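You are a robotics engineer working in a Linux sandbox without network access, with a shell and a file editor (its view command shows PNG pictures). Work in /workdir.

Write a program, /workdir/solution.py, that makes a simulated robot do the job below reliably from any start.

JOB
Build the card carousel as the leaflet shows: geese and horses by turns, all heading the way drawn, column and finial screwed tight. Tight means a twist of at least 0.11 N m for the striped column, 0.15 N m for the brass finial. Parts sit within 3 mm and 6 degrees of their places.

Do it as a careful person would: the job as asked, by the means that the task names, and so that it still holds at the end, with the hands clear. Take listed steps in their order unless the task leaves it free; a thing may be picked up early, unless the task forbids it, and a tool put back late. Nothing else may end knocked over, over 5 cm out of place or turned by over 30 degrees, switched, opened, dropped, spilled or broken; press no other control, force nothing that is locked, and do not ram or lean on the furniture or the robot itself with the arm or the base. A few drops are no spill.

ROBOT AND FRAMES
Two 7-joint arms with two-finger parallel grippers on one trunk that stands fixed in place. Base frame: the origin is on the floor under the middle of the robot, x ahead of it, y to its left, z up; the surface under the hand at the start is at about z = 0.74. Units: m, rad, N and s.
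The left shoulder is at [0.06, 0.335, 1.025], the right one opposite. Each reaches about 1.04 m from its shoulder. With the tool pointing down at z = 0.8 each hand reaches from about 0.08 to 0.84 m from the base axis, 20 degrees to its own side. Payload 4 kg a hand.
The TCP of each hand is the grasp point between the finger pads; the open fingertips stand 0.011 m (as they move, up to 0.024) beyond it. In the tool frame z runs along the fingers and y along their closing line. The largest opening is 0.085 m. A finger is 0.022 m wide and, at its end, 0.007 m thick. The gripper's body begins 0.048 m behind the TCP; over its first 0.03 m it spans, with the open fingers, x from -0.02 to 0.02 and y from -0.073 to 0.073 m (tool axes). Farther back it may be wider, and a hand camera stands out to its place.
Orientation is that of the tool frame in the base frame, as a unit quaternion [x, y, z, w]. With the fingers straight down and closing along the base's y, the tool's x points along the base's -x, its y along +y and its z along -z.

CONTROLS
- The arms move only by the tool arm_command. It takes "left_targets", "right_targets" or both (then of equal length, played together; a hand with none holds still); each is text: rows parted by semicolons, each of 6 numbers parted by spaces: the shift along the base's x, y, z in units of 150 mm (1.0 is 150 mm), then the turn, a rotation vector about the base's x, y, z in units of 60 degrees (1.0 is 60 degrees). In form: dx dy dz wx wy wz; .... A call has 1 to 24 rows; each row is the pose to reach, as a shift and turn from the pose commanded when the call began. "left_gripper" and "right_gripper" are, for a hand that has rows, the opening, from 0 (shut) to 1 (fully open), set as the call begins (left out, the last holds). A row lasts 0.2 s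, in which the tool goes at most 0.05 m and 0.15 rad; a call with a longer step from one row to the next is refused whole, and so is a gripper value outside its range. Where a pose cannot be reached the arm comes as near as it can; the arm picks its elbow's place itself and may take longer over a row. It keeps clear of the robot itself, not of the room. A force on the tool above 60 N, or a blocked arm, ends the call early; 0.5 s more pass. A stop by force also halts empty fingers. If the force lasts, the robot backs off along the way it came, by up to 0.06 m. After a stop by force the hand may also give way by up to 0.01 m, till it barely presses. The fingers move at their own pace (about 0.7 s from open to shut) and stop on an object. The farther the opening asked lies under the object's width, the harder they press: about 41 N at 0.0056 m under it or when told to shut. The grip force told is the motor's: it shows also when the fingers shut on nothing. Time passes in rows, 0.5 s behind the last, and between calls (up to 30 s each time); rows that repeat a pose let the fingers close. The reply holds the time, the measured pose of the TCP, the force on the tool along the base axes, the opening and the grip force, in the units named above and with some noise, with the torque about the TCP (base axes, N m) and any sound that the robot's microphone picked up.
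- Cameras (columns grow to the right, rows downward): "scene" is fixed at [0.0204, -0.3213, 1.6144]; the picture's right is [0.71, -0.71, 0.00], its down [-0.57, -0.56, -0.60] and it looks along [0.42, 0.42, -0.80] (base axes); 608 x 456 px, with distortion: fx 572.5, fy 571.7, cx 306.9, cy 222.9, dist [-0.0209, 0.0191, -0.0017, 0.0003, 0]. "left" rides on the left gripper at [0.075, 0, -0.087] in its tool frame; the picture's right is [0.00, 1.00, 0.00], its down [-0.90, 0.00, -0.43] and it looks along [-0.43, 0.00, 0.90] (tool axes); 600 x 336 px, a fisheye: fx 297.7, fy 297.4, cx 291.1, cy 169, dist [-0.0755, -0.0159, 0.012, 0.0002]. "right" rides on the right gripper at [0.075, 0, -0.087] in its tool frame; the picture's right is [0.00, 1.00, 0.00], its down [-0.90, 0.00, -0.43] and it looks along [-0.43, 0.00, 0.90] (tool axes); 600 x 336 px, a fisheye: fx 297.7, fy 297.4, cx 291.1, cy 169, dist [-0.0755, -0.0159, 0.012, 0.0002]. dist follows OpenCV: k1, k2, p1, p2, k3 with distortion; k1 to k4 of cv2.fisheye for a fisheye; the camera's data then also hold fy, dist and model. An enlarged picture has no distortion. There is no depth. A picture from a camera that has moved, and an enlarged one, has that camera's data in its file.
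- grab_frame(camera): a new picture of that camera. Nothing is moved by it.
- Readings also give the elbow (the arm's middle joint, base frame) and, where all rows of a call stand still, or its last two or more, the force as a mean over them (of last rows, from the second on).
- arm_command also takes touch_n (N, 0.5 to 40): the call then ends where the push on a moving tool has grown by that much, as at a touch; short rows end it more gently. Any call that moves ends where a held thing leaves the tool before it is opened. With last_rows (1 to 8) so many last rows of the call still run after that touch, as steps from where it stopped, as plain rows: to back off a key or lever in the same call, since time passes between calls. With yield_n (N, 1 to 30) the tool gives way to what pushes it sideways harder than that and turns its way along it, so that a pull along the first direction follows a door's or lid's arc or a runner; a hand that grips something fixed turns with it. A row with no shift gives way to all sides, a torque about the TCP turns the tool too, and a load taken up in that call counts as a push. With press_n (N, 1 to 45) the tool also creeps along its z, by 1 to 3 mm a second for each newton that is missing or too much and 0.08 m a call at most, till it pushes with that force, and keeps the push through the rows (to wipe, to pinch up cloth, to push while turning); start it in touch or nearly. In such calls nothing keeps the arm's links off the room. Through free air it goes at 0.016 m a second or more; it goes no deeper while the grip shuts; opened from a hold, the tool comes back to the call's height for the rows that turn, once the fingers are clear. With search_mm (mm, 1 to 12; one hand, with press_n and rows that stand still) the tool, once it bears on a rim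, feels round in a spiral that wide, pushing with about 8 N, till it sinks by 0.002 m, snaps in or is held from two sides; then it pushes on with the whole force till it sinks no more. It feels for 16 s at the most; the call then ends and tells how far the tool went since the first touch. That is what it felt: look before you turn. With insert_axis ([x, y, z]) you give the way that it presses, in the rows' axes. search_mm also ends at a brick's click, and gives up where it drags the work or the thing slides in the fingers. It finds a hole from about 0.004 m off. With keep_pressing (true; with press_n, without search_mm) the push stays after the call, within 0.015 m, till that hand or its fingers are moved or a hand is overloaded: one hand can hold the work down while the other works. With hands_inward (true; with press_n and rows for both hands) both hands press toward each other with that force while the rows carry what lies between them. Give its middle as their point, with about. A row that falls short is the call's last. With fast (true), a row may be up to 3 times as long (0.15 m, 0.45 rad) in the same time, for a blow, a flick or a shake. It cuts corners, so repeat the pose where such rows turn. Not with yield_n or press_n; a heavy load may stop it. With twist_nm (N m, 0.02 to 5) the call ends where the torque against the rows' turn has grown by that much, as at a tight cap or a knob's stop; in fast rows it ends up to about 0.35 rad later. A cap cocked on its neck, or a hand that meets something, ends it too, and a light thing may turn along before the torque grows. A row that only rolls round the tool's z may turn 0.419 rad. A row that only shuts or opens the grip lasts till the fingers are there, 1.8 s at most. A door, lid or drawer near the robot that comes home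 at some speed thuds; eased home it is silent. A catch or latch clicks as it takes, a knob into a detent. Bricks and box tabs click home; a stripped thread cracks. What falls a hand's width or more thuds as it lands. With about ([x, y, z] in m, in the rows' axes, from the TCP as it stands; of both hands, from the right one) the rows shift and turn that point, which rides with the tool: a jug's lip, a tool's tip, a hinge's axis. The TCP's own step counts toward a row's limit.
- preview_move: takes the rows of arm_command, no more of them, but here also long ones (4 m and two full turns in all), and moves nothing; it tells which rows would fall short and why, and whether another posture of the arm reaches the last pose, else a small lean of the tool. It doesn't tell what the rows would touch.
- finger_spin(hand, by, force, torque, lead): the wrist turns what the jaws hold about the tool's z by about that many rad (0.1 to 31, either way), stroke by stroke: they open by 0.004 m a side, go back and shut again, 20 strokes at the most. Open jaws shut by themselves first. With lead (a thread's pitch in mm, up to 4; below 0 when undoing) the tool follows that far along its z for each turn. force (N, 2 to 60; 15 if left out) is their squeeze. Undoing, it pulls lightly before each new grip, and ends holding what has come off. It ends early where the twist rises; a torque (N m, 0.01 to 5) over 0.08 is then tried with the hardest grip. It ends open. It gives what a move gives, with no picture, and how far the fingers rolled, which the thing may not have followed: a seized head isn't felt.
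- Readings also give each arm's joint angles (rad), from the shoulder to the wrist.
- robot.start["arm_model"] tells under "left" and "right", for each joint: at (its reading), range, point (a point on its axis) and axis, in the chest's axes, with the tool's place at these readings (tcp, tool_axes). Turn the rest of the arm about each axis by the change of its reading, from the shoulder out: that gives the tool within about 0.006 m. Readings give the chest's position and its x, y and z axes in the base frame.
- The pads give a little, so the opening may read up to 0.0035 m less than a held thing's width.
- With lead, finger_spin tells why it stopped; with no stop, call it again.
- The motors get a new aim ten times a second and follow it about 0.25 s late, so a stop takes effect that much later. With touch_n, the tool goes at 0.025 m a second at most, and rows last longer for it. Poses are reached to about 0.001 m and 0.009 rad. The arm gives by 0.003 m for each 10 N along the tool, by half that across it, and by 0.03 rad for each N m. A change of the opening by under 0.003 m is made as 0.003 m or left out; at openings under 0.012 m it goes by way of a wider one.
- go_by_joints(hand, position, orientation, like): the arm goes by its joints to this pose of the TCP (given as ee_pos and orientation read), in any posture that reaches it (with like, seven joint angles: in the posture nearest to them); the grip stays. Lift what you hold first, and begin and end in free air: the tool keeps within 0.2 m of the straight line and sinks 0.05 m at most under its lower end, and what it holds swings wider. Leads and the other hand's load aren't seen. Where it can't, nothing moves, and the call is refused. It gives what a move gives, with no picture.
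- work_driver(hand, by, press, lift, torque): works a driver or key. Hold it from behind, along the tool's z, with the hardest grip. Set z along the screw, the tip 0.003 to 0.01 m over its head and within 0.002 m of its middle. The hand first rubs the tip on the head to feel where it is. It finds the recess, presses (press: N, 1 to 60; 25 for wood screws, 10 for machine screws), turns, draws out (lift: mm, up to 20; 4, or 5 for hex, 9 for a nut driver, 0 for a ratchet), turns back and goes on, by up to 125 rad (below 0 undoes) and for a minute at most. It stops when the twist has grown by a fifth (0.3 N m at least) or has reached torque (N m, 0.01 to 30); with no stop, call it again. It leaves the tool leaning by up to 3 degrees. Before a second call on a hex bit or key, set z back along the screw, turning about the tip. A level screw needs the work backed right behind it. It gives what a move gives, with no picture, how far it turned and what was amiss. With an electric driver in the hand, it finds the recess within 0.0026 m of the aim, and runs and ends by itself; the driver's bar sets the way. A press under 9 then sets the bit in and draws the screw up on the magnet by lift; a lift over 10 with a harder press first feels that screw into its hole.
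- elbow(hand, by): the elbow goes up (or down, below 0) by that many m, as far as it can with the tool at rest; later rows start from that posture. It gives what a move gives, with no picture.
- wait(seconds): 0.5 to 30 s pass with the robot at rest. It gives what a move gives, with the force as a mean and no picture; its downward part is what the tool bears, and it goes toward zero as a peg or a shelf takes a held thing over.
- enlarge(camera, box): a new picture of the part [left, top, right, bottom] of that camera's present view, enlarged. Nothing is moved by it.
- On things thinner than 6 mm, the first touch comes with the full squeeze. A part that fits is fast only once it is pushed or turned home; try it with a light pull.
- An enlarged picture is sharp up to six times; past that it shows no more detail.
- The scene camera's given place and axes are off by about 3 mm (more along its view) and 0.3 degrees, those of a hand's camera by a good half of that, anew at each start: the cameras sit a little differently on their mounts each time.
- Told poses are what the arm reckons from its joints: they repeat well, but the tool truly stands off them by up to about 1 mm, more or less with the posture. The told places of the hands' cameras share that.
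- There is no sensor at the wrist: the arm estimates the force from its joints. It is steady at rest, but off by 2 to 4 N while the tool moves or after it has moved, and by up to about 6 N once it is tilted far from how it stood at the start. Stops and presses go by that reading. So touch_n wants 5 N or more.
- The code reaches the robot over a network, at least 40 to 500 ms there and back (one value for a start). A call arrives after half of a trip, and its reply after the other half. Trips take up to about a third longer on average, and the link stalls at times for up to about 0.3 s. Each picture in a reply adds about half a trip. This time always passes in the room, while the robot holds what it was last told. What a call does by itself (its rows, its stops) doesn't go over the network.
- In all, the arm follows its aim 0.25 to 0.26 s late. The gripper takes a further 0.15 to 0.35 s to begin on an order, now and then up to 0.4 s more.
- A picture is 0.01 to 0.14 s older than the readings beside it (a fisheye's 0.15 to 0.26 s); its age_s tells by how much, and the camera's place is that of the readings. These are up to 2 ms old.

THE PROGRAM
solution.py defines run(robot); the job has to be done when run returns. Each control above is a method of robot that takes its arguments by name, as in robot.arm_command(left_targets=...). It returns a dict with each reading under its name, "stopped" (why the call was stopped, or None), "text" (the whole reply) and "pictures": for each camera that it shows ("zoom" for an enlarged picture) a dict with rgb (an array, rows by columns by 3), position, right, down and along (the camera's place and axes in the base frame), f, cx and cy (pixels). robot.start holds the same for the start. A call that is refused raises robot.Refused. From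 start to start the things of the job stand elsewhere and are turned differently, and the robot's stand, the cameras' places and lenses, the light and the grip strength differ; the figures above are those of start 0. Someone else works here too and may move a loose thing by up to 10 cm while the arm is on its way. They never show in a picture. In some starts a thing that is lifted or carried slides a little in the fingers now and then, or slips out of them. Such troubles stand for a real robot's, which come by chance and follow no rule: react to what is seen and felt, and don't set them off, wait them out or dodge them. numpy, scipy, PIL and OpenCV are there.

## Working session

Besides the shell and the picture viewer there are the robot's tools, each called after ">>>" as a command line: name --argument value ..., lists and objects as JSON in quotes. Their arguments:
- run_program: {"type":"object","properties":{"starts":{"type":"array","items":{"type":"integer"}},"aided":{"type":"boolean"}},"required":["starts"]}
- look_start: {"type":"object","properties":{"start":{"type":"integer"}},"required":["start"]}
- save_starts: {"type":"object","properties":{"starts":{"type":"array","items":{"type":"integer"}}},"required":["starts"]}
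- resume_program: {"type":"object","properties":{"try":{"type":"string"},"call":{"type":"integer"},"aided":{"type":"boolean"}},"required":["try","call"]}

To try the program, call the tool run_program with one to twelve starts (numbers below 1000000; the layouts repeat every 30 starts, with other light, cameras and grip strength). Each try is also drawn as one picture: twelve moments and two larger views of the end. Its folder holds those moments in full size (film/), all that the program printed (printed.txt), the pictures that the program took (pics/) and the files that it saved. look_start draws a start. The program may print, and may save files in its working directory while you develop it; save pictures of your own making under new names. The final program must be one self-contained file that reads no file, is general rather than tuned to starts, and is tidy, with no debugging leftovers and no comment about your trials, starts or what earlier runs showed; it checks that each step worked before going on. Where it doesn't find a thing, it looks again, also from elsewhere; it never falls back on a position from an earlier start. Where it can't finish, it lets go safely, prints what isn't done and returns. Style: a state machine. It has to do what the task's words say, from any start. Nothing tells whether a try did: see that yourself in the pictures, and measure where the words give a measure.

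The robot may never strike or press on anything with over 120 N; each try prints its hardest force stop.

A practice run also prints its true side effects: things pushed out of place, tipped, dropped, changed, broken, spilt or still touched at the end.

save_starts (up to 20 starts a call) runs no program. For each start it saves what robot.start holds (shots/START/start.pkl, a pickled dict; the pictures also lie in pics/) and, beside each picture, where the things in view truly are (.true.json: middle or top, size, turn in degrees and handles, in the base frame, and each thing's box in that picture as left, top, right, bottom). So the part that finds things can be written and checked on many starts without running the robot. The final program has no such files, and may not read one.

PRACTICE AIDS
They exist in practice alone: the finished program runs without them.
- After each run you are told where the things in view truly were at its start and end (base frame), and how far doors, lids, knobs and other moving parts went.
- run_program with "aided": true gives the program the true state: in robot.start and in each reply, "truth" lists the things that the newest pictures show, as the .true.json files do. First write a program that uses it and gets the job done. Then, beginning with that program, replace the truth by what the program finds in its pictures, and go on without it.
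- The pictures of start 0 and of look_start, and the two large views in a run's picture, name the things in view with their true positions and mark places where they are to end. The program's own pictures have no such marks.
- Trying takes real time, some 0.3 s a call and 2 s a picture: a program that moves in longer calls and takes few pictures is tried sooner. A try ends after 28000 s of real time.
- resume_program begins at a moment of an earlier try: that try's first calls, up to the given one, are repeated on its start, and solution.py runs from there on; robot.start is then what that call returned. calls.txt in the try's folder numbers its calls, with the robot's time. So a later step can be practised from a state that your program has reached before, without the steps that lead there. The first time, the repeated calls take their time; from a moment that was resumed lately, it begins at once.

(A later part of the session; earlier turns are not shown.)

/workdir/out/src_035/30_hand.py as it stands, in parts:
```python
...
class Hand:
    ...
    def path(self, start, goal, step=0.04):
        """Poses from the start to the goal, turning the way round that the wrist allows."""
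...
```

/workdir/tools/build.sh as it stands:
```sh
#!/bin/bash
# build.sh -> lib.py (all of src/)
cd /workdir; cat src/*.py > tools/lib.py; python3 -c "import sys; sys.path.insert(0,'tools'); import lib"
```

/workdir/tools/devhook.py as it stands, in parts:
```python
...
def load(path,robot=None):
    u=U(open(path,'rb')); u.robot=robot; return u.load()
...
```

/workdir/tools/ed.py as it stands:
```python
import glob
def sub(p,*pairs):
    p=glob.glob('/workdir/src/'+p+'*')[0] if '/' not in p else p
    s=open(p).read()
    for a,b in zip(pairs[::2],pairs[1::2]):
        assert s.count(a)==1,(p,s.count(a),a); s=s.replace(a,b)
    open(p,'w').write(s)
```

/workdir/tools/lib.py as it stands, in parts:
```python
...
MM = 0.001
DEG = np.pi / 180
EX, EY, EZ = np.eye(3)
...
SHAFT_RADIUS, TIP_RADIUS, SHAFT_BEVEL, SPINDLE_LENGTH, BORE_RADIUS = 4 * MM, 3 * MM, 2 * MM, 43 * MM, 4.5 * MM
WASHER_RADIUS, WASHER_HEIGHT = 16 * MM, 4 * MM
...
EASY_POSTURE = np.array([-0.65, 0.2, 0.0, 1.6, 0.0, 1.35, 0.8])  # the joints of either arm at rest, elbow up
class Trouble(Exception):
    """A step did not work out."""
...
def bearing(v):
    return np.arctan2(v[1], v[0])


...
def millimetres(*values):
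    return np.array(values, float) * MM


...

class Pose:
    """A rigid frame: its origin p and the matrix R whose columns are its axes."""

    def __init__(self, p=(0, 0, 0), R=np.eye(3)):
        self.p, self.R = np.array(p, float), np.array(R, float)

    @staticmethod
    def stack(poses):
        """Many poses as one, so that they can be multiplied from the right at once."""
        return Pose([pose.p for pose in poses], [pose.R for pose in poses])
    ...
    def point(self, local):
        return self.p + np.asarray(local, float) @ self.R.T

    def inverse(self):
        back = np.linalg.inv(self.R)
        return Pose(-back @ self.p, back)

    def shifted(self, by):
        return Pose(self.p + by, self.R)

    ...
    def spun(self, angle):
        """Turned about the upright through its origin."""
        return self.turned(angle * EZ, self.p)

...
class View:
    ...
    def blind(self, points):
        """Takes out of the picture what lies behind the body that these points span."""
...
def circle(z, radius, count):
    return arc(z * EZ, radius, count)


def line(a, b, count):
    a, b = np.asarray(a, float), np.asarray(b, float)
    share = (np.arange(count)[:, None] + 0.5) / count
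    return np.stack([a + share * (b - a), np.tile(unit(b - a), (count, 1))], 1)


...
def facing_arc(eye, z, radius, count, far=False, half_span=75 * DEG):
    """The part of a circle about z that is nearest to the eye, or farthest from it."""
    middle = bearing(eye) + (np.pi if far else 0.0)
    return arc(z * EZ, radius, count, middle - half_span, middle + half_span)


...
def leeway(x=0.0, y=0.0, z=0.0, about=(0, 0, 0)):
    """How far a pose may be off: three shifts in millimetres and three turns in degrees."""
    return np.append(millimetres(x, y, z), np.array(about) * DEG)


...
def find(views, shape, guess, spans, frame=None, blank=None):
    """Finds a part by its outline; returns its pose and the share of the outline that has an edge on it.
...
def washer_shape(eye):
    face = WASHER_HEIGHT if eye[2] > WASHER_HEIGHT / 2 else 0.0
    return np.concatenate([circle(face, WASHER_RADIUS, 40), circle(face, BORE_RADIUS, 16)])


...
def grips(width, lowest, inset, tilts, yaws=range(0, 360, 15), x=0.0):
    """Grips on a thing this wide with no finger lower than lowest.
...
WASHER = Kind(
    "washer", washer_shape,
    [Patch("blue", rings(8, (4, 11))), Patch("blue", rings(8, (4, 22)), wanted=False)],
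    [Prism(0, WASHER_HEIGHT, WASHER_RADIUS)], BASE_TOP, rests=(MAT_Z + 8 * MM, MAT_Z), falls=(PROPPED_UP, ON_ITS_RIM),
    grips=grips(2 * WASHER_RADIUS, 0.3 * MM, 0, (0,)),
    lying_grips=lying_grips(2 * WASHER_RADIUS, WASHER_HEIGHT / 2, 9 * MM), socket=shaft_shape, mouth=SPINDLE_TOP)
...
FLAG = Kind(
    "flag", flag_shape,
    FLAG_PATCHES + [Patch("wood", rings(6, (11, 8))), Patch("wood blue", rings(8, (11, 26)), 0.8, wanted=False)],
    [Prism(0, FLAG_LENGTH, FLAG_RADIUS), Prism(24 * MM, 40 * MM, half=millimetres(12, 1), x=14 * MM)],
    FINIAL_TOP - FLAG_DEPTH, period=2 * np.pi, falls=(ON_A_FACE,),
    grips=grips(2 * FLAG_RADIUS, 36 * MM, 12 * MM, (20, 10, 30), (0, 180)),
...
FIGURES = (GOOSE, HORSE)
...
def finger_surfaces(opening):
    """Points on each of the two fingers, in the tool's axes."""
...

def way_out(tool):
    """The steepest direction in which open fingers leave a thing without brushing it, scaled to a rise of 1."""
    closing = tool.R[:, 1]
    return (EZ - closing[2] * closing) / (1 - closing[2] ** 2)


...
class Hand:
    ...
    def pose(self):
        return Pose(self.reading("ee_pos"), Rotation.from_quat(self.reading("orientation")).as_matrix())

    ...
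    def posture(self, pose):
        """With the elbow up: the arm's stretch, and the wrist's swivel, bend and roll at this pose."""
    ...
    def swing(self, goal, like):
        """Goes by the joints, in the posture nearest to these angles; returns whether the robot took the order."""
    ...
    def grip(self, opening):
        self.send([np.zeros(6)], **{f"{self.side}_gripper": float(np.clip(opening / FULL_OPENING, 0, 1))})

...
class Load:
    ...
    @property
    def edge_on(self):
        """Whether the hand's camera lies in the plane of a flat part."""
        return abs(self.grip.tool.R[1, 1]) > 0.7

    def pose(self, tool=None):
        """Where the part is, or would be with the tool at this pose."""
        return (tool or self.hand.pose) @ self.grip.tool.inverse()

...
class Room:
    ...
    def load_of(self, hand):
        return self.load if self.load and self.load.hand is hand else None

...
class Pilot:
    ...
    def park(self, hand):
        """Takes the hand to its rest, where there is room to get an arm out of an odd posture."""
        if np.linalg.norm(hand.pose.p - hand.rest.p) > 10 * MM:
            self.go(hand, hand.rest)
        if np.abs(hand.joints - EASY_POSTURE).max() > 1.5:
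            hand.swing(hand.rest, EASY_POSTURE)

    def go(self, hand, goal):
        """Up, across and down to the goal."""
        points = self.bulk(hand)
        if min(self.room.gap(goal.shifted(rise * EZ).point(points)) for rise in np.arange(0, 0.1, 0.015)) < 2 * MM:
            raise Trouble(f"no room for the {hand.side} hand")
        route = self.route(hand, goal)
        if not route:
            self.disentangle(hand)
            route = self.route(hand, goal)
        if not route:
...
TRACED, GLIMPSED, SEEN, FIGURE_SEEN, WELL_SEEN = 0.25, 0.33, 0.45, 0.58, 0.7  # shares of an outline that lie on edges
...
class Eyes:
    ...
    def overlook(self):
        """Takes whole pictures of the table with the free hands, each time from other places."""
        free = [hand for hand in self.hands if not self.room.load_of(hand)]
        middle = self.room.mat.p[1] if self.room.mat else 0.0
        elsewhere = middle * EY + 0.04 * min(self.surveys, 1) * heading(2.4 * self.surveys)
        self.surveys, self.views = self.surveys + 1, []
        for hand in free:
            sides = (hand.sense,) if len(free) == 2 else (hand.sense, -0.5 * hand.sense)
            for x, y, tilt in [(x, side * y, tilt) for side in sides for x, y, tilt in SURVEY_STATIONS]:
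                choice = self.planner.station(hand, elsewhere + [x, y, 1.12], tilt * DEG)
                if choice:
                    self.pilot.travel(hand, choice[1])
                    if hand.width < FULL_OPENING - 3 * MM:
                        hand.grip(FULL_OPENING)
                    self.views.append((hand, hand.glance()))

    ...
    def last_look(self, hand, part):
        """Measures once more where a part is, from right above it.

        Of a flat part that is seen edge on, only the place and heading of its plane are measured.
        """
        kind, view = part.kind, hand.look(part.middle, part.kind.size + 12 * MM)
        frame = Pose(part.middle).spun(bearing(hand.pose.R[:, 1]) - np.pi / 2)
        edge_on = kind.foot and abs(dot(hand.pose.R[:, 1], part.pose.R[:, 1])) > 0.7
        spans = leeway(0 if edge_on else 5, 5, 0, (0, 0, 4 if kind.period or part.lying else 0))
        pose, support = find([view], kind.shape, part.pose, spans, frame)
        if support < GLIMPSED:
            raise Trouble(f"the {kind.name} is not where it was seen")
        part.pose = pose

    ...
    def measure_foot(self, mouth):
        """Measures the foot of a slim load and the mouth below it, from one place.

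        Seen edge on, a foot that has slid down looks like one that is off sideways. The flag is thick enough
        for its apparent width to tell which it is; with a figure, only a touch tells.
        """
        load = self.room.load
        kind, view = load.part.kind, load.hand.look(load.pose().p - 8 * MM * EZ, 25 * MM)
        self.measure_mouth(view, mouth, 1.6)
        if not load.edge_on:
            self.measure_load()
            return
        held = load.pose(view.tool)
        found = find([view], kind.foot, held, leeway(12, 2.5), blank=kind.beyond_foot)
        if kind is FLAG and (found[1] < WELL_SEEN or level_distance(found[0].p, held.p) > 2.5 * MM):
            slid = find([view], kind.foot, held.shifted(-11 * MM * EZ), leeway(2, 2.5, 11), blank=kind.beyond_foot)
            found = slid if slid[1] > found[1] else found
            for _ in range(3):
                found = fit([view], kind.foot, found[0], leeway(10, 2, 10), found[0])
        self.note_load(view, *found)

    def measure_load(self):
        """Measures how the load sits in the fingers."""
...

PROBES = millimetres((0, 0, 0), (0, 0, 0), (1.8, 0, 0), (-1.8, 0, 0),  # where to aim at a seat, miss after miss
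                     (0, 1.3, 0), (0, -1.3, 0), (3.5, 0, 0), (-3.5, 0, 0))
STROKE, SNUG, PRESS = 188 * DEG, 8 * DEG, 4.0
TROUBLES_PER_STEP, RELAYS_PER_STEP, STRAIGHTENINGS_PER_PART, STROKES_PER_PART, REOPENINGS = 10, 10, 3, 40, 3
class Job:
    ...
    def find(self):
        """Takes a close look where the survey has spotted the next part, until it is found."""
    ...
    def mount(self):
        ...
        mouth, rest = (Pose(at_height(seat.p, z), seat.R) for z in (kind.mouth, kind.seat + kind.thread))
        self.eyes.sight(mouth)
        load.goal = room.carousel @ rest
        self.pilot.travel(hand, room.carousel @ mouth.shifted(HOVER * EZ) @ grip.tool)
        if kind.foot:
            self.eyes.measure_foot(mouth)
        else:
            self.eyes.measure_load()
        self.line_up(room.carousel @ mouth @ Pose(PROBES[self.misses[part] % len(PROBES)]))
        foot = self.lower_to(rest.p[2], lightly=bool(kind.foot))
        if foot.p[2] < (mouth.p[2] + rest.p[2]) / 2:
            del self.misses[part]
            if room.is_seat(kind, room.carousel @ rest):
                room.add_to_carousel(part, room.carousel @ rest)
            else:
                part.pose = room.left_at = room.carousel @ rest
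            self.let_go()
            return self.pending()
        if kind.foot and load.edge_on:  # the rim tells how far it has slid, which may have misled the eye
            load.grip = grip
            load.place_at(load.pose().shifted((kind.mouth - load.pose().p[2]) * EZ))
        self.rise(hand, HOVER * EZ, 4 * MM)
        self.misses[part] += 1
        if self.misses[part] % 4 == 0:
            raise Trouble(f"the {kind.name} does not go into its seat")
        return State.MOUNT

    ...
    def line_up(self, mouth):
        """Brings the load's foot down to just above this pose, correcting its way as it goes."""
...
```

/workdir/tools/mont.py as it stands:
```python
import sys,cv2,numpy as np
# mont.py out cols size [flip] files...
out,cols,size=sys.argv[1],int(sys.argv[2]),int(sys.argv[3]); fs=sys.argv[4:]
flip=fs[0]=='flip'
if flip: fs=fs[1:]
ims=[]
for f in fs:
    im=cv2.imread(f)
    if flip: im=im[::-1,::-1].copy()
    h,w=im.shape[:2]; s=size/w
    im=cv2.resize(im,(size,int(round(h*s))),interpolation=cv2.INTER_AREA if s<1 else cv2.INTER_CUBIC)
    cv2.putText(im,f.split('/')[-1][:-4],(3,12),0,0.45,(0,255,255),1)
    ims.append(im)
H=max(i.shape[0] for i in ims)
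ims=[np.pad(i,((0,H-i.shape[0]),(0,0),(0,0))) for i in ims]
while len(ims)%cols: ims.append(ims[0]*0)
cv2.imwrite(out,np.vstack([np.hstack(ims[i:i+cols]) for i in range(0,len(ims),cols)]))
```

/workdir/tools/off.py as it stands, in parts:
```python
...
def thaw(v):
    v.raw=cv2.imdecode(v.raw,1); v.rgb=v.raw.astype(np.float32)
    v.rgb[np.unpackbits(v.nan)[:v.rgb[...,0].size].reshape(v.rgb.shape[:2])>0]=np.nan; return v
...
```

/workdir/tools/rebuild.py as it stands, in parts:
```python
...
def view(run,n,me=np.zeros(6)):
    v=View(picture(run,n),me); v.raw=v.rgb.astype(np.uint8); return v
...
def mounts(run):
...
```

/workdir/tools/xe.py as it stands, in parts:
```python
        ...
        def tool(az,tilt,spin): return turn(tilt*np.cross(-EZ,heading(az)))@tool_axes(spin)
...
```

```bash
cd /workdir && python tools/mont.py out/a.png 4 390 runs/075_start102/f014*.jpg runs/075_start102/f020*.jpg runs/075_start102/f023*.jpg runs/075_start102/f031*.jpg runs/076_start104/f026*.jpg runs/076_start104/f027*.jpg runs/076_start104/f031*.jpg runs/076_start104/f035*.jpg; grep -h "washer_measure_load" runs/06[5-9]*/log.txt runs/04[69]*/log.txt | cut -c1-175 | sed 's/.*measure_load//; s/p \[[^]]*\]//' | tail -42; grep -v "preview \|fit_best" runs/075_start102/log.txt | cut -c1-190 | tail -32
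```

```text
 sup 1.00  loc [ 0.4 -0.6 -0.4] rot [-0.   0.1 -0. ] TRUE d[-0. -1.  1.] tilt 0 yaw -81.0 (est lean 0.4 yaw 12)
 sup 1.00  loc [ 0.1 -0.5 -0.2] rot [-0.4  0.  -0. ] TRUE d[ 0. -1.  1.] tilt 0 yaw 146.0 (est lean 0.3 yaw -122)
 sup 1.00  loc [ 0.3 -0.5 -0.2] rot [-0.   0.6  0. ] TRUE d[ 0. -1.  1.] tilt 1 yaw -90.0 (est lean 0.8 yaw 0)
 sup 1.00  loc [ 0.2 -0.4 -0.4] rot [-0.1  0.4 -0. ] TRUE d[-0.  1.  1.] tilt 0 yaw -167.0 (est lean 0.6 yaw -75)
 sup 1.00  loc [ 0.3 -0.1 -0.5] rot [ 0.5 -0.4 -0. ] TRUE d[ 0. -1.  1.] tilt 1 yaw -71.0 (est lean 0.9 yaw 17)
 sup 1.00  loc [-0.2  0.2 -0.3] rot [-0.1 -0.3  0. ] TRUE d[0. 1. 0.] tilt 0 yaw -59.0 (est lean 0.3 yaw 30)
 sup 1.00  loc [ 0.2 -0.4 -0.1] rot [-0.3  0.1  0. ] TRUE d[ 2. -1.  0.] tilt 0 yaw -177.0 (est lean 0.3 yaw -88)
 sup 1.00  loc [-0.8  0.  -0.5] rot [-0.1 -0.   0. ] TRUE d[-1. -0.  1.] tilt 0 yaw -120.0 (est lean 0.2 yaw -30)
 sup 1.00  loc [-0.  -0.1 -0.1] rot [-0.2 -0.2  0. ] TRUE d[-0.  0.  1.] tilt 1 yaw -18.0 (est lean 0.5 yaw 73)
 sup 1.00  loc [-0.9  0.  -0.1] rot [-0.6 -0.1  0. ] TRUE d[-1.  1. -0.] tilt 0 yaw 28.0 (est lean 0.6 yaw -241)
 sup 0.98  loc [ 0.1 -0.4 -0.3] rot [ 0.1 -0.3  0. ] TRUE d[-0. -1.  0.] tilt 1 yaw -163.0 (est lean 0.5 yaw -74)
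 sup 1.00  loc [-1.1 -0.3 -0.4] rot [ 0.1  0.4 -0. ] TRUE d[-0.  1.  1.] tilt 0 yaw -34.0 (est lean 0.1 yaw 58)
 sup 0.98  loc [-0.4 -0.1 -0.3] rot [ 0.2  0.1 -0. ] TRUE d[-0. -0.  0.] tilt 0 yaw -124.0 (est lean 0.4 yaw -32)
 sup 1.00  loc [ 0.8 -1.  -0.6] rot [ 0.3 -0.5  0. ] TRUE d[1. 0. 1.] tilt 1 yaw -111.0 (est lean 0.3 yaw -28)
 sup 0.98  loc [-0.3 -0.8 -0.2] rot [-0.1 -0.   0. ] TRUE d[-0. -0.  1.] tilt 0 yaw -133.0 (est lean 0.3 yaw -44)
 sup 1.00  loc [ 0.1 -0.2 -0.8] rot [ 0.3  0.3 -0. ] TRUE d[ 1. -1.  1.] tilt 0 yaw 148.0 (est lean 0.4 yaw -121)
 sup 1.00  loc [ 0.  -0.4 -0.1] rot [-0.3  0.2  0. ] TRUE d[ 1. -0.  0.] tilt 1 yaw -126.0 (est lean 0.2 yaw 60)
 sup 1.00  loc [-0.4 -0.4  0. ] rot [ 0.2  0.  -0. ] TRUE d[ 0. -1.  0.] tilt 0 yaw -65.0 (est lean 0.1 yaw 28)
 sup 1.00  loc [ 0.2 -0.2  0.3] rot [ 0.1 -0.3 -0. ] TRUE d[1. 0. 0.] tilt 0 yaw -62.0 (est lean 0.2 yaw -242)
 sup 1.00  loc [ 0.2 -0.4 -0.6] rot [ 0.   0.1 -0. ] TRUE d[-1.  0.  1.] tilt 0 yaw -73.0 (est lean 0.4 yaw 16)
 sup 1.00  loc [-0.2 -0.3 -0.4] rot [-0.1  0.3 -0. ] TRUE d[-0. -0.  1.] tilt 0 yaw 14.0 (est lean 0.5 yaw -256)
 sup 1.00  loc [-0.4 -0.3 -0.4] rot [-0.4 -0.  -0. ] TRUE d[-0. -1.  1.] tilt 1 yaw -28.0 (est lean 0.5 yaw 61)
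 sup 1.00  loc [-0.  -0.1 -0.4] rot [-0.3 -0.2  0. ] TRUE d[0. 1. 0.] tilt 0 yaw 120.0 (est lean 0.2 yaw -150)
 sup 1.00  loc [ 0.  -0.3 -0.5] rot [-0.1  0.2 -0. ] TRUE d[-1.  1.  1.] tilt 0 yaw -176.0 (est lean 0.5 yaw -88)
 sup 1.00  loc [-0.4  0.3 -0.2] rot [-0.3 -0.2  0. ] TRUE d[-0.  1.  1.] tilt 0 yaw -129.0 (est lean 0.7 yaw -46)
 sup 1.00  loc [-0.6 -0.3 -0.3] rot [-0.   0.2  0. ] TRUE d[-1. -0.  0.] tilt 0 yaw -33.0 (est lean 0.5 yaw 59)
 sup 1.00  loc [-0.7 -0.7 -0.6] rot [ 0.1  0.5 -0. ] TRUE d[-0.  0.  1.] tilt 0 yaw -178.0 (est lean 0.4 yaw -89)
 sup 1.00  loc [-0.3 -0.2 -0.5] rot [-0.4 -0.1  0. ] TRUE d[0. 1. 0.] tilt 0 yaw -88.0 (est lean 0.6 yaw 1)
 sup 1.00  loc [-0.  -0.1 -0.3] rot [-0.  -0.2  0. ] TRUE d[1. 1. 1.] tilt 0 yaw -45.0 (est lean 0.2 yaw 45)
 sup 0.96  loc [-0.2 -0.2 -0.4] rot [-0.3 -0.3  0. ] TRUE d[ 0. -0.  0.] tilt 0 yaw 60.0 (est lean 0.5 yaw -210)
[265 185s]       l {'touch_n': 8} p [539.1  19.  841.4] F [0.3 0.7 0.9] Tz -0.16 w 29.6 g 42   
[266 186s]       glance foot [542.11, 18.52, 820.76]
[267 188s]       l {'touch_n': 8} p [538.   19.1 834.6] F [1.  1.2 1.3] Tz 0.10 w 29.6 g 42   
[268 188s]       glance foot [541.23, 18.93, 814.0]
[269 191s]       l {'touch_n': 6} p [538.3  18.5 833.3] F [0.3 2.3 3. ] Tz 0.04 w 29.6 g 42 stopped in row 5 (left hand): the force on the tool changed by as much as was asked; the c  
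[270 195s]       l {'touch_n': 8} p [538.3  18.8 833.3] F [0.5 2.1 3.2] Tz 0.13 w 29.6 g 42 stopped in row 6 (left hand): the force on the tool changed by as much as was asked; the c  
[271 198s] !! TROUBLE the washer does not go into its seat
[271 198s] == RECOVER washer 0 t=325 previews 33
[272 201s] == SURVEY washer 0 t=328 previews 33
[275 212s]       r {'right_gripper': 1.0} p [ 347.8 -191.  1032.6] F [-0.7  1.6 -1. ] Tz -0.05 w 84.8 g 0   
[290 238s]    TRUTH [([0.54, 0.019, 0.822], 113.0, 171), ([0.539, 0.019, 0.815], 113.0, 171), ([0.539, 0.018, 0.814], 112.0, 172), ([0.539, 0.019, 0.814], 112.0, 172), ([0.54, 0.019, 0.839],
[290 242s]    mat [489.  19. 749.] 0 leaflet [769. -21. 740.] 8 base [543.  19. 780.]; washer [428. -39. 751.]; deck [361. 289. 762.]; column [705. 125. 758.]; goose [ 517. -137.  801.]; goo
[290 242s] == MOUNT washer 0 t=354 previews 50
[293 258s]    f033_washer_locate_carousel sup 1.00 p [541.5  17.1 749. ] loc [-1.5 -1.9  0. ] rot [0. 0. 0.] 
[294 259s]    f034_washer_measure_mouth sup 0.95 p [541.7  17.  812. ] loc [-0.1  0.2  0. ] rot [0. 0. 0.] 
[296 262s]    f035_washer_measure_load sup 0.62 p [541.2  16.4 838.5] loc [-0.1  0.4  0.8] rot [1.2 0.8 0.1] TRUE d[-1.  3. -1.] tilt 172 yaw 38.0 (est lean 1.4 yaw -165)
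[296 262s]    f036_washer_measure_load sup 0.62 p [541.1  16.6 838.1] loc [-0.   0.2  0.4] rot [0.5 0.8 0.1] TRUE d[-1.  2. -1.] tilt 172 yaw 38.0 (est lean 1.1 yaw -165)
[297 263s]       glance foot [541.06, 16.52, 838.29]
[298 267s]       l {'touch_n': 8} p [542.2  19.4 839.5] F [0.5 2.1 0.7] Tz 0.12 w 29.6 g 41   
[299 268s]       glance foot [542.26, 15.6, 819.68]
[300 270s]       l {'touch_n': 8} p [542.2  19.1 834.3] F [0.2 3.9 0.6] Tz 0.08 w 29.6 g 42   
[301 271s]       glance foot [542.08, 15.48, 814.58]
[302 280s]       l {'touch_n': 6} p [542.1  19.4 809.6] F [-0.8  1.4  0.1] Tz 0.18 w 29.6 g 42   
[303 290s]       l {'touch_n': 6} p [541.9  19.4 794.4] F [-0.4  3.   2. ] Tz 0.13 w 29.6 g 42 stopped in row 16 (left hand): the force on the tool changed by as much as was asked; the   
[304 295s]       l {'touch_n': 8} p [541.8  19.3 794.3] F [-0.3  3.1  1.9] Tz 0.12 w 29.6 g 41 stopped in row 6 (left hand): the force on the tool changed by as much as was asked; the c  
[305 297s]       l {'left_gripper': 0.5176470588235293} p [541.8  19.4 794.2] F [0.1 3.1 0.8] Tz 0.12 w 44.4 g 0   
[306 298s] == CHECK washer 0 t=386 previews 55
[308 301s]    f037_washer_locate_carousel sup 0.81 p [541.7  17.8 749. ] loc [0.1 0.8 0. ] rot [0. 0. 0.] 
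[312 308s]    f038_washer_inspect sup 0.76 p [541.8  18.  769. ] loc [-0.1 -0.2  0. ] rot [0. 0. 0.] TRUE d[0. 0. 0.] tilt 180 yaw 38.0 (est lean 0.0 yaw -165)
[312 308s]    f039_washer_fit_freely sup 0.76 p [541.9  17.9 768.4] loc [-0.1  0.1 -0.6] rot [-0.3  0.  -0. ] TRUE d[0. 0. 1.] tilt 180 yaw 38.0 (est lean 0.3 yaw -165)
[312 308s] == FIND deck 1 t=399 previews 59
[312 308s]    truth []
```

View /workdir/out/a.png

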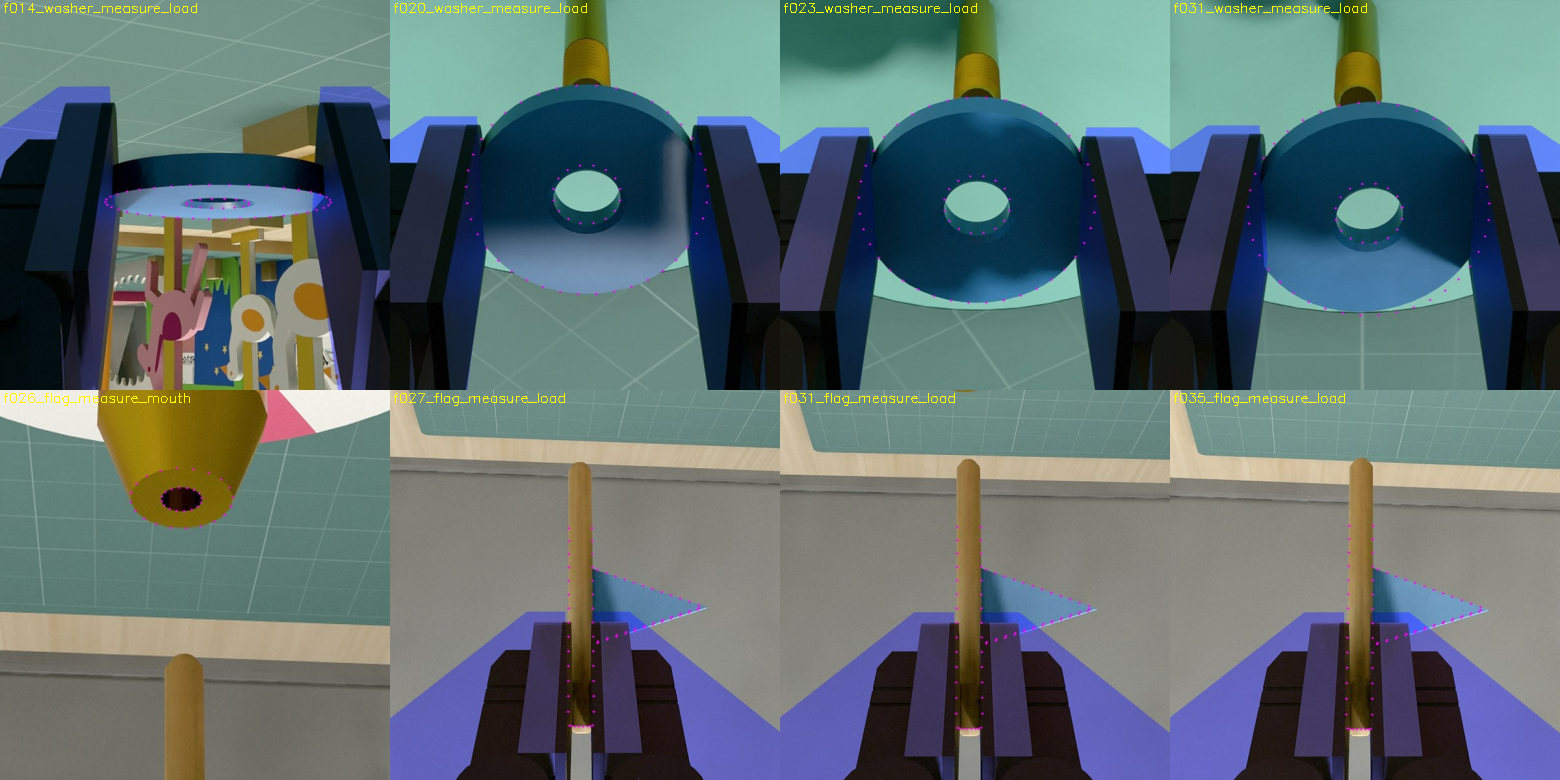

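```bash
cd /workdir && python - <<'E'
import sys; sys.path.insert(0,'tools')
from ed import sub
sub('20_shapes','''    face = WASHER_HEIGHT if eye[2] > WASHER_HEIGHT / 2 else 0.0
    return np.concatenate([circle(face, WASHER_RADIUS, 40), circle(face, BORE_RADIUS, 16)])
''','''    face, back = (WASHER_HEIGHT, 0.0) if eye[2] > WASHER_HEIGHT / 2 else (0.0, WASHER_HEIGHT)
    return np.concatenate([circle(face, WASHER_RADIUS, 40), facing_arc(eye, back, WASHER_RADIUS, 16, False, 55 * DEG),
                           circle(face, BORE_RADIUS, 16), facing_arc(eye, back, BORE_RADIUS, 6, True, 50 * DEG)])
''')
sub('35_room','''    def edge_on(self):
        """Whether the hand's camera lies in the plane of a flat part."""
        return abs(self.grip.tool.R[1, 1]) > 0.7
''','''    def slim(self):
        """Whether the hand's camera sees a bare pole or edge, which tells little of how far away it is."""
        return self.part.kind is FLAG or self.part.kind in FIGURES and abs(self.grip.tool.R[1, 1]) > 0.7
''')
sub('00_head','''class Pose:
''','''class Pose:
''')
sub('30_hand','''def way_out(tool):''','''def level_frame(point, tool):
    """An upright frame at the point, with its y along the tool's closing line."""
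    return Pose(point).spun(bearing(tool.R[:, 1]) - np.pi / 2)


def way_out(tool):''')
sub('45_eyes','''        frame = Pose(part.middle).spun(bearing(hand.pose.R[:, 1]) - np.pi / 2)
''','','''kind.shape, part.pose, spans, frame)
        if support < GLIMPSED:
            raise Trouble(f"the {kind.name} is not where''','''kind.shape, part.pose, spans, level_frame(part.middle, hand.pose))
        if support < GLIMPSED:
            raise Trouble(f"the {kind.name} is not where''',
'''        Seen edge on, a foot that has slid down looks like one that is off sideways. The flag is thick enough
        for its apparent width to tell which it is; with a figure, only a touch tells.
''','''        A foot that has slid down looks like one that is off towards the camera. The flag is thick enough
        for its apparent width to tell which it is; with a figure seen edge on, only a touch tells.
''','''        if not load.edge_on:
            self.measure_load()
            return
        held = load.pose(view.tool)
        found = find([view], kind.foot, held, leeway(12, 2.5), blank=kind.beyond_foot)
''','''        if not load.slim:
            self.measure_load()
            return
        held = load.pose(view.tool)
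        frame, lowered = level_frame(held.p, view.tool), held.shifted(-11 * MM * EZ)
        found = find([view], kind.foot, held, leeway(12, 2.5), frame, kind.beyond_foot)
''','''            slid = find([view], kind.foot, held.shifted(-11 * MM * EZ), leeway(2, 2.5, 11), blank=kind.beyond_foot)
''','''            slid = find([view], kind.foot, lowered, leeway(2, 2.5, 11), frame, kind.beyond_foot)
''','''found[0], leeway(10, 2, 10), found[0])''','''found[0], leeway(10, 2, 10), frame)''')
sub('50_job','''PROBES = millimetres((0, 0, 0), (0, 0, 0), (1.8, 0, 0), (-1.8, 0, 0),  # where to aim at a seat, miss after miss
                     (0, 1.3, 0), (0, -1.3, 0), (3.5, 0, 0), (-3.5, 0, 0))
''','''PROBES = millimetres((0, 0, 0), (0, 0, 0), (0, 0, 0), (1.4, 0, 0), (-1.4, 0, 0),  # where to aim, miss after miss
                     (2.8, 0, 0), (-2.8, 0, 0), (0, 1.2, 0), (0, -1.2, 0))
''','''        self.line_up(room.carousel @ mouth @ Pose(PROBES[self.misses[part] % len(PROBES)]))
''','''        probe = level_frame(mouth.p, hand.pose).R @ PROBES[self.misses[part] % len(PROBES)]
        self.line_up((room.carousel @ mouth).shifted(probe))
''','''        if kind.foot and load.edge_on:  # the rim''','''        if load.slim:  # the rim''','''        if self.misses[part] % 4 == 0:''','''        if self.misses[part] % len(PROBES) == 0:''')
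sub('40_plan','''        """Takes the hand to its rest, where there is room to get an arm out of an odd posture."""
        if np.linalg.norm(hand.pose.p - hand.rest.p) > 10 * MM:
            self.go(hand, hand.rest)
        if np.abs(hand.joints - EASY_POSTURE).max() > 1.5:
            hand.swing(hand.rest, EASY_POSTURE)

    def go(self, hand, goal):
        """Up, across and down to the goal."""
''','''        """Takes the hand to its rest, where there is room to get an arm out of an odd posture.

        A load waits over the mat, so that it is not lost if it slips.
        """
        berth = hand.rest.shifted([0.07, -0.24 * hand.sense, 0]) if self.room.load_of(hand) else hand.rest
        if np.linalg.norm(hand.pose.p - berth.p) > 10 * MM:
            self.go(hand, berth)
        if np.abs(hand.joints - EASY_POSTURE).max() > 1.5:
            if berth is not hand.rest:
                self.go(hand, hand.rest)
            hand.swing(hand.rest, EASY_POSTURE)

    def go(self, hand, goal):
        """Up, across and down to the goal."""
''')
sub('45_eyes','''(hand.sense, -0.5 * hand.sense)''','''(hand.sense, 0.1 * hand.sense)''')
E
bash tools/build.sh; cat > /tmp/t.py <<'E'
import sys; sys.path.insert(0,'/workdir/tools')
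from rebuild import *
fs=sorted(glob.glob('runs/075*/f*washer_measure_load.pkl'))+sorted(glob.glob('runs/06[69]*/f*washer_measure_load.pkl'))[:8]+sorted(glob.glob('runs/0[67][59]*/f*washer_last_look.pkl'))[:6]+sorted(glob.glob('runs/0[67][59]*/f*washer_inspect.pkl'))[:6]+sorted(glob.glob('runs/069*/f*washer_fit_best.pkl'))[:6]
for f in fs:
    vs,g,p,spans,frame,T=pickle.load(open(f,'rb')); vs=[thaw(v) for v in vs]
    q,s=find(vs,washer_shape,g,spans,frame)
    t=[t for t in T or [] if 'washer' in t['name']]
    print(f[5:40],'%.2f'%s,'vs old',(q.p-p.p)*1000,'lean %.1f'%(q.lean/DEG),t and ((np.array(t[0]['centre'])-q.point(WASHER.middle))*1000,t[0]['tilt']))
run='074_start102'; m=mounts(run); v=view(run,140,m['right']); held=(v.tool@WASHER.grips[0].tool.inverse())
for f in finger_surfaces(.0296): v.blind(v.tool.point(f))
old=lambda eye: np.concatenate([circle(WASHER_HEIGHT, WASHER_RADIUS, 40), circle(WASHER_HEIGHT, BORE_RADIUS, 16)])
for sh in (old,washer_shape):
    q,s=find([v],sh,held,leeway(4,.8,2,(.6,3,0)),v.tool@Pose(10*MM*EZ)); print('074_102 pic 140: %.2f'%s,(q.p-held.p)@v.tool.R*1000,q.lean/DEG)
E
python /tmp/t.py
```

```text
075_start102/f014_washer_measure_lo 0.83 vs old [-0.1  0.2  0. ] lean 0.6 (array([-1.3,  1. , -0.2]), 179)
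075_start102/f020_washer_measure_lo 0.82 vs old [-1.9 -2.  -2.5] lean 0.5 (array([-0.5, -0.1,  0.4]), 180)
075_start102/f023_washer_measure_lo 0.82 vs old [-1.8  1.  -1.9] lean 3.8 (array([-0.2,  0.1,  0.7]), 176)
075_start102/f024_washer_measure_lo 0.82 vs old [-1.9  1.1 -2.1] lean 3.8 (array([-0.2,  0.1,  0.7]), 176)
075_start102/f027_washer_measure_lo 0.82 vs old [-2.   0.5 -1.9] lean 4.2 (array([-0.5,  0.6,  0.2]), 176)
075_start102/f028_washer_measure_lo 0.82 vs old [-2.   0.5 -1.9] lean 4.3 (array([-0.5,  0.6,  0.2]), 176)
075_start102/f031_washer_measure_lo 0.57 vs old [-1.2 -0.5 -0.7] lean 3.9 (array([-1.2,  0.8, -0.5]), 172)
075_start102/f032_washer_measure_lo 0.48 vs old [-1.7 -0.5 -1.8] lean 4.1 (array([-0.7,  0.7,  0.5]), 172)
075_start102/f035_washer_measure_lo 0.58 vs old [-0.9  3.4 -5.2] lean 3.6 (array([-0.2, -0.9,  3.8]), 172)
075_start102/f036_washer_measure_lo 0.59 vs old [-1.3  4.2 -7. ] lean 1.6 (array([ 0.3, -1.9,  5.9]), 172)
066_start139/f018_washer_measure_lo 0.91 vs old [ 0.1 -0.   0.1] lean 0.4 (array([ 1.9, -0.6,  0.3]), 0)
066_start140/f018_washer_measure_lo 0.93 vs old [ 0.  -0.   0.1] lean 0.1 (array([-1. , -0.3,  0.6]), 0)
066_start141/f020_washer_measure_lo 0.91 vs old [-0.   0.1  0.2] lean 0.6 (array([-0.2, -0.1,  0.6]), 1)
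066_start142/f018_washer_measure_lo 0.91 vs old [-0.  0.  0.] lean 0.5 (array([-0.6,  0.8, -0.1]), 0)
066_start143/f019_washer_measure_lo 0.90 vs old [0.  0.1 0.1] lean 0.4 (array([-0.2, -0.9,  0.3]), 1)
066_start144/f018_washer_measure_lo 0.91 vs old [0.1 0.2 0.3] lean 0.1 (array([-0.5,  0.9,  1. ]), 0)
069_start125/f018_washer_measure_lo 0.89 vs old [ 0.1 -0.   0.1] lean 0.4 (array([-0.5, -0.1,  0. ]), 0)
069_start129/f019_washer_measure_lo 0.91 vs old [-0.  0.  0.] lean 0.2 (array([1.1, 0.2, 0.7]), 1)
065_start130/f015_washer_last_look. 0.95 vs old [0. 0. 0.] lean 0.0 (array([-0.3, -0.6,  0. ]), 0)
065_start131/f015_washer_last_look. 0.94 vs old [0. 0. 0.] lean 0.0 (array([-0.6, -0.7,  0. ]), 0)
065_start132/f015_washer_last_look. 0.96 vs old [ 0. -0.  0.] lean 0.0 (array([ 0.4, -0.9,  0. ]), 0)
065_start133/f015_washer_last_look. 0.96 vs old [ 0. -0.  0.] lean 0.0 (array([-1.4, -0.1,  0. ]), 0)
065_start137/f015_washer_last_look. 0.94 vs old [-0.  0.  0.] lean 0.0 (array([ 0. , -0.1,  0. ]), 0)
065_start138/f015_washer_last_look. 0.97 vs old [0. 0. 0.] lean 0.0 (array([0.4, 0.2, 0. ]), 0)
065_start130/f020_washer_inspect.pk 0.86 vs old [0. 0. 0.] lean 0.0 (array([ 0.5, -0.3,  0. ]), 0)
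065_start131/f020_washer_inspect.pk 0.85 vs old [ 0. -0.  0.] lean 0.0 (array([-0.3, -0.6,  0. ]), 0)
065_start132/f020_washer_inspect.pk 0.88 vs old [-0.  0.  0.] lean 0.0 (array([-0.7, -0.7,  0. ]), 0)
065_start133/f020_washer_inspect.pk 0.87 vs old [-0.   0.1  0. ] lean 0.0 (array([-0.7,  0.6,  0. ]), 0)
065_start137/f020_washer_inspect.pk 0.87 vs old [-0.  0.  0.] lean 0.0 (array([-0. , -0.3,  0. ]), 0)
065_start138/f020_washer_inspect.pk 0.90 vs old [0. 0. 0.] lean 0.0 (array([-0.2,  0.7,  0. ]), 0)
069_start125/f013_washer_fit_best.p 0.92 vs old [ 0.1 -0.   0. ] lean 0.0 (array([-0.4, -0.6,  0. ]), 0)
069_start129/f013_washer_fit_best.p 0.82 vs old [0.1 0.  0. ] lean 0.0 (array([1.2, 0.5, 0. ]), 0)
069_start145/f013_washer_fit_best.p 0.95 vs old [ 0. -0.  0.] lean 0.0 (array([0.2, 0.1, 0. ]), 0)
069_start146/f012_washer_fit_best.p 0.93 vs old [ 0. -0.  0.] lean 0.0 (array([-0. , -0.4,  0. ]), 0)
069_start147/f013_washer_fit_best.p 0.94 vs old [ 0. -0.  0.] lean 0.0 (array([1.1, 0.2, 0. ]), 0)
069_start147/f016_washer_fit_best.p 0.94 vs old [ 0. -0. -0.] lean 0.4 (array([ 1.5, -0.1,  0.5]), 0)
074_102 pic 140: 1.00 [-0.4  0.2  0.9] 0.6381426416992905
074_102 pic 140: 0.91 [-0.4  0.2  0.9] 0.602910268540483
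```

```bash
cd /workdir && ls && wc -l src/*.py && cat tools/sol.sh && cat tools/build.sh
```

```text
out
pics
runs
shots
solution.py
src
start0
tools
   198 src/00_head.py
   266 src/10_vision.py
   130 src/15_survey.py
   132 src/20_shapes.py
   275 src/25_kinds.py
   246 src/30_hand.py
   304 src/35_room.py
   268 src/40_plan.py
   245 src/45_eyes.py
   453 src/50_job.py
  2517 total
#!/bin/bash
# sol.sh ["RUN/state.pkl ..."] [stop expr] [statement on job j]  -> dev stub (the state is chosen by the start's number)
cd /workdir; bash tools/build.sh
cat > solution.py <<F
import sys,os; sys.path.insert(0,'/workdir/tools')
import devhook
from lib import *
def run(robot):
    devhook.G['stop']=lambda j: ${2:-sum(j.troubles.values())>0}
    start=os.getcwd().split('_start')[-1]
    states=['/workdir/runs/'+s for s in "$1".split() if '_start%s/'%start in s]
    j=devhook.make(robot,states[0] if states else None)
    ${3:-pass}
    j.run()
F
#!/bin/bash
# build.sh -> lib.py (all of src/)
cd /workdir; cat src/*.py > tools/lib.py; python3 -c "import sys; sys.path.insert(0,'tools'); import lib"
```

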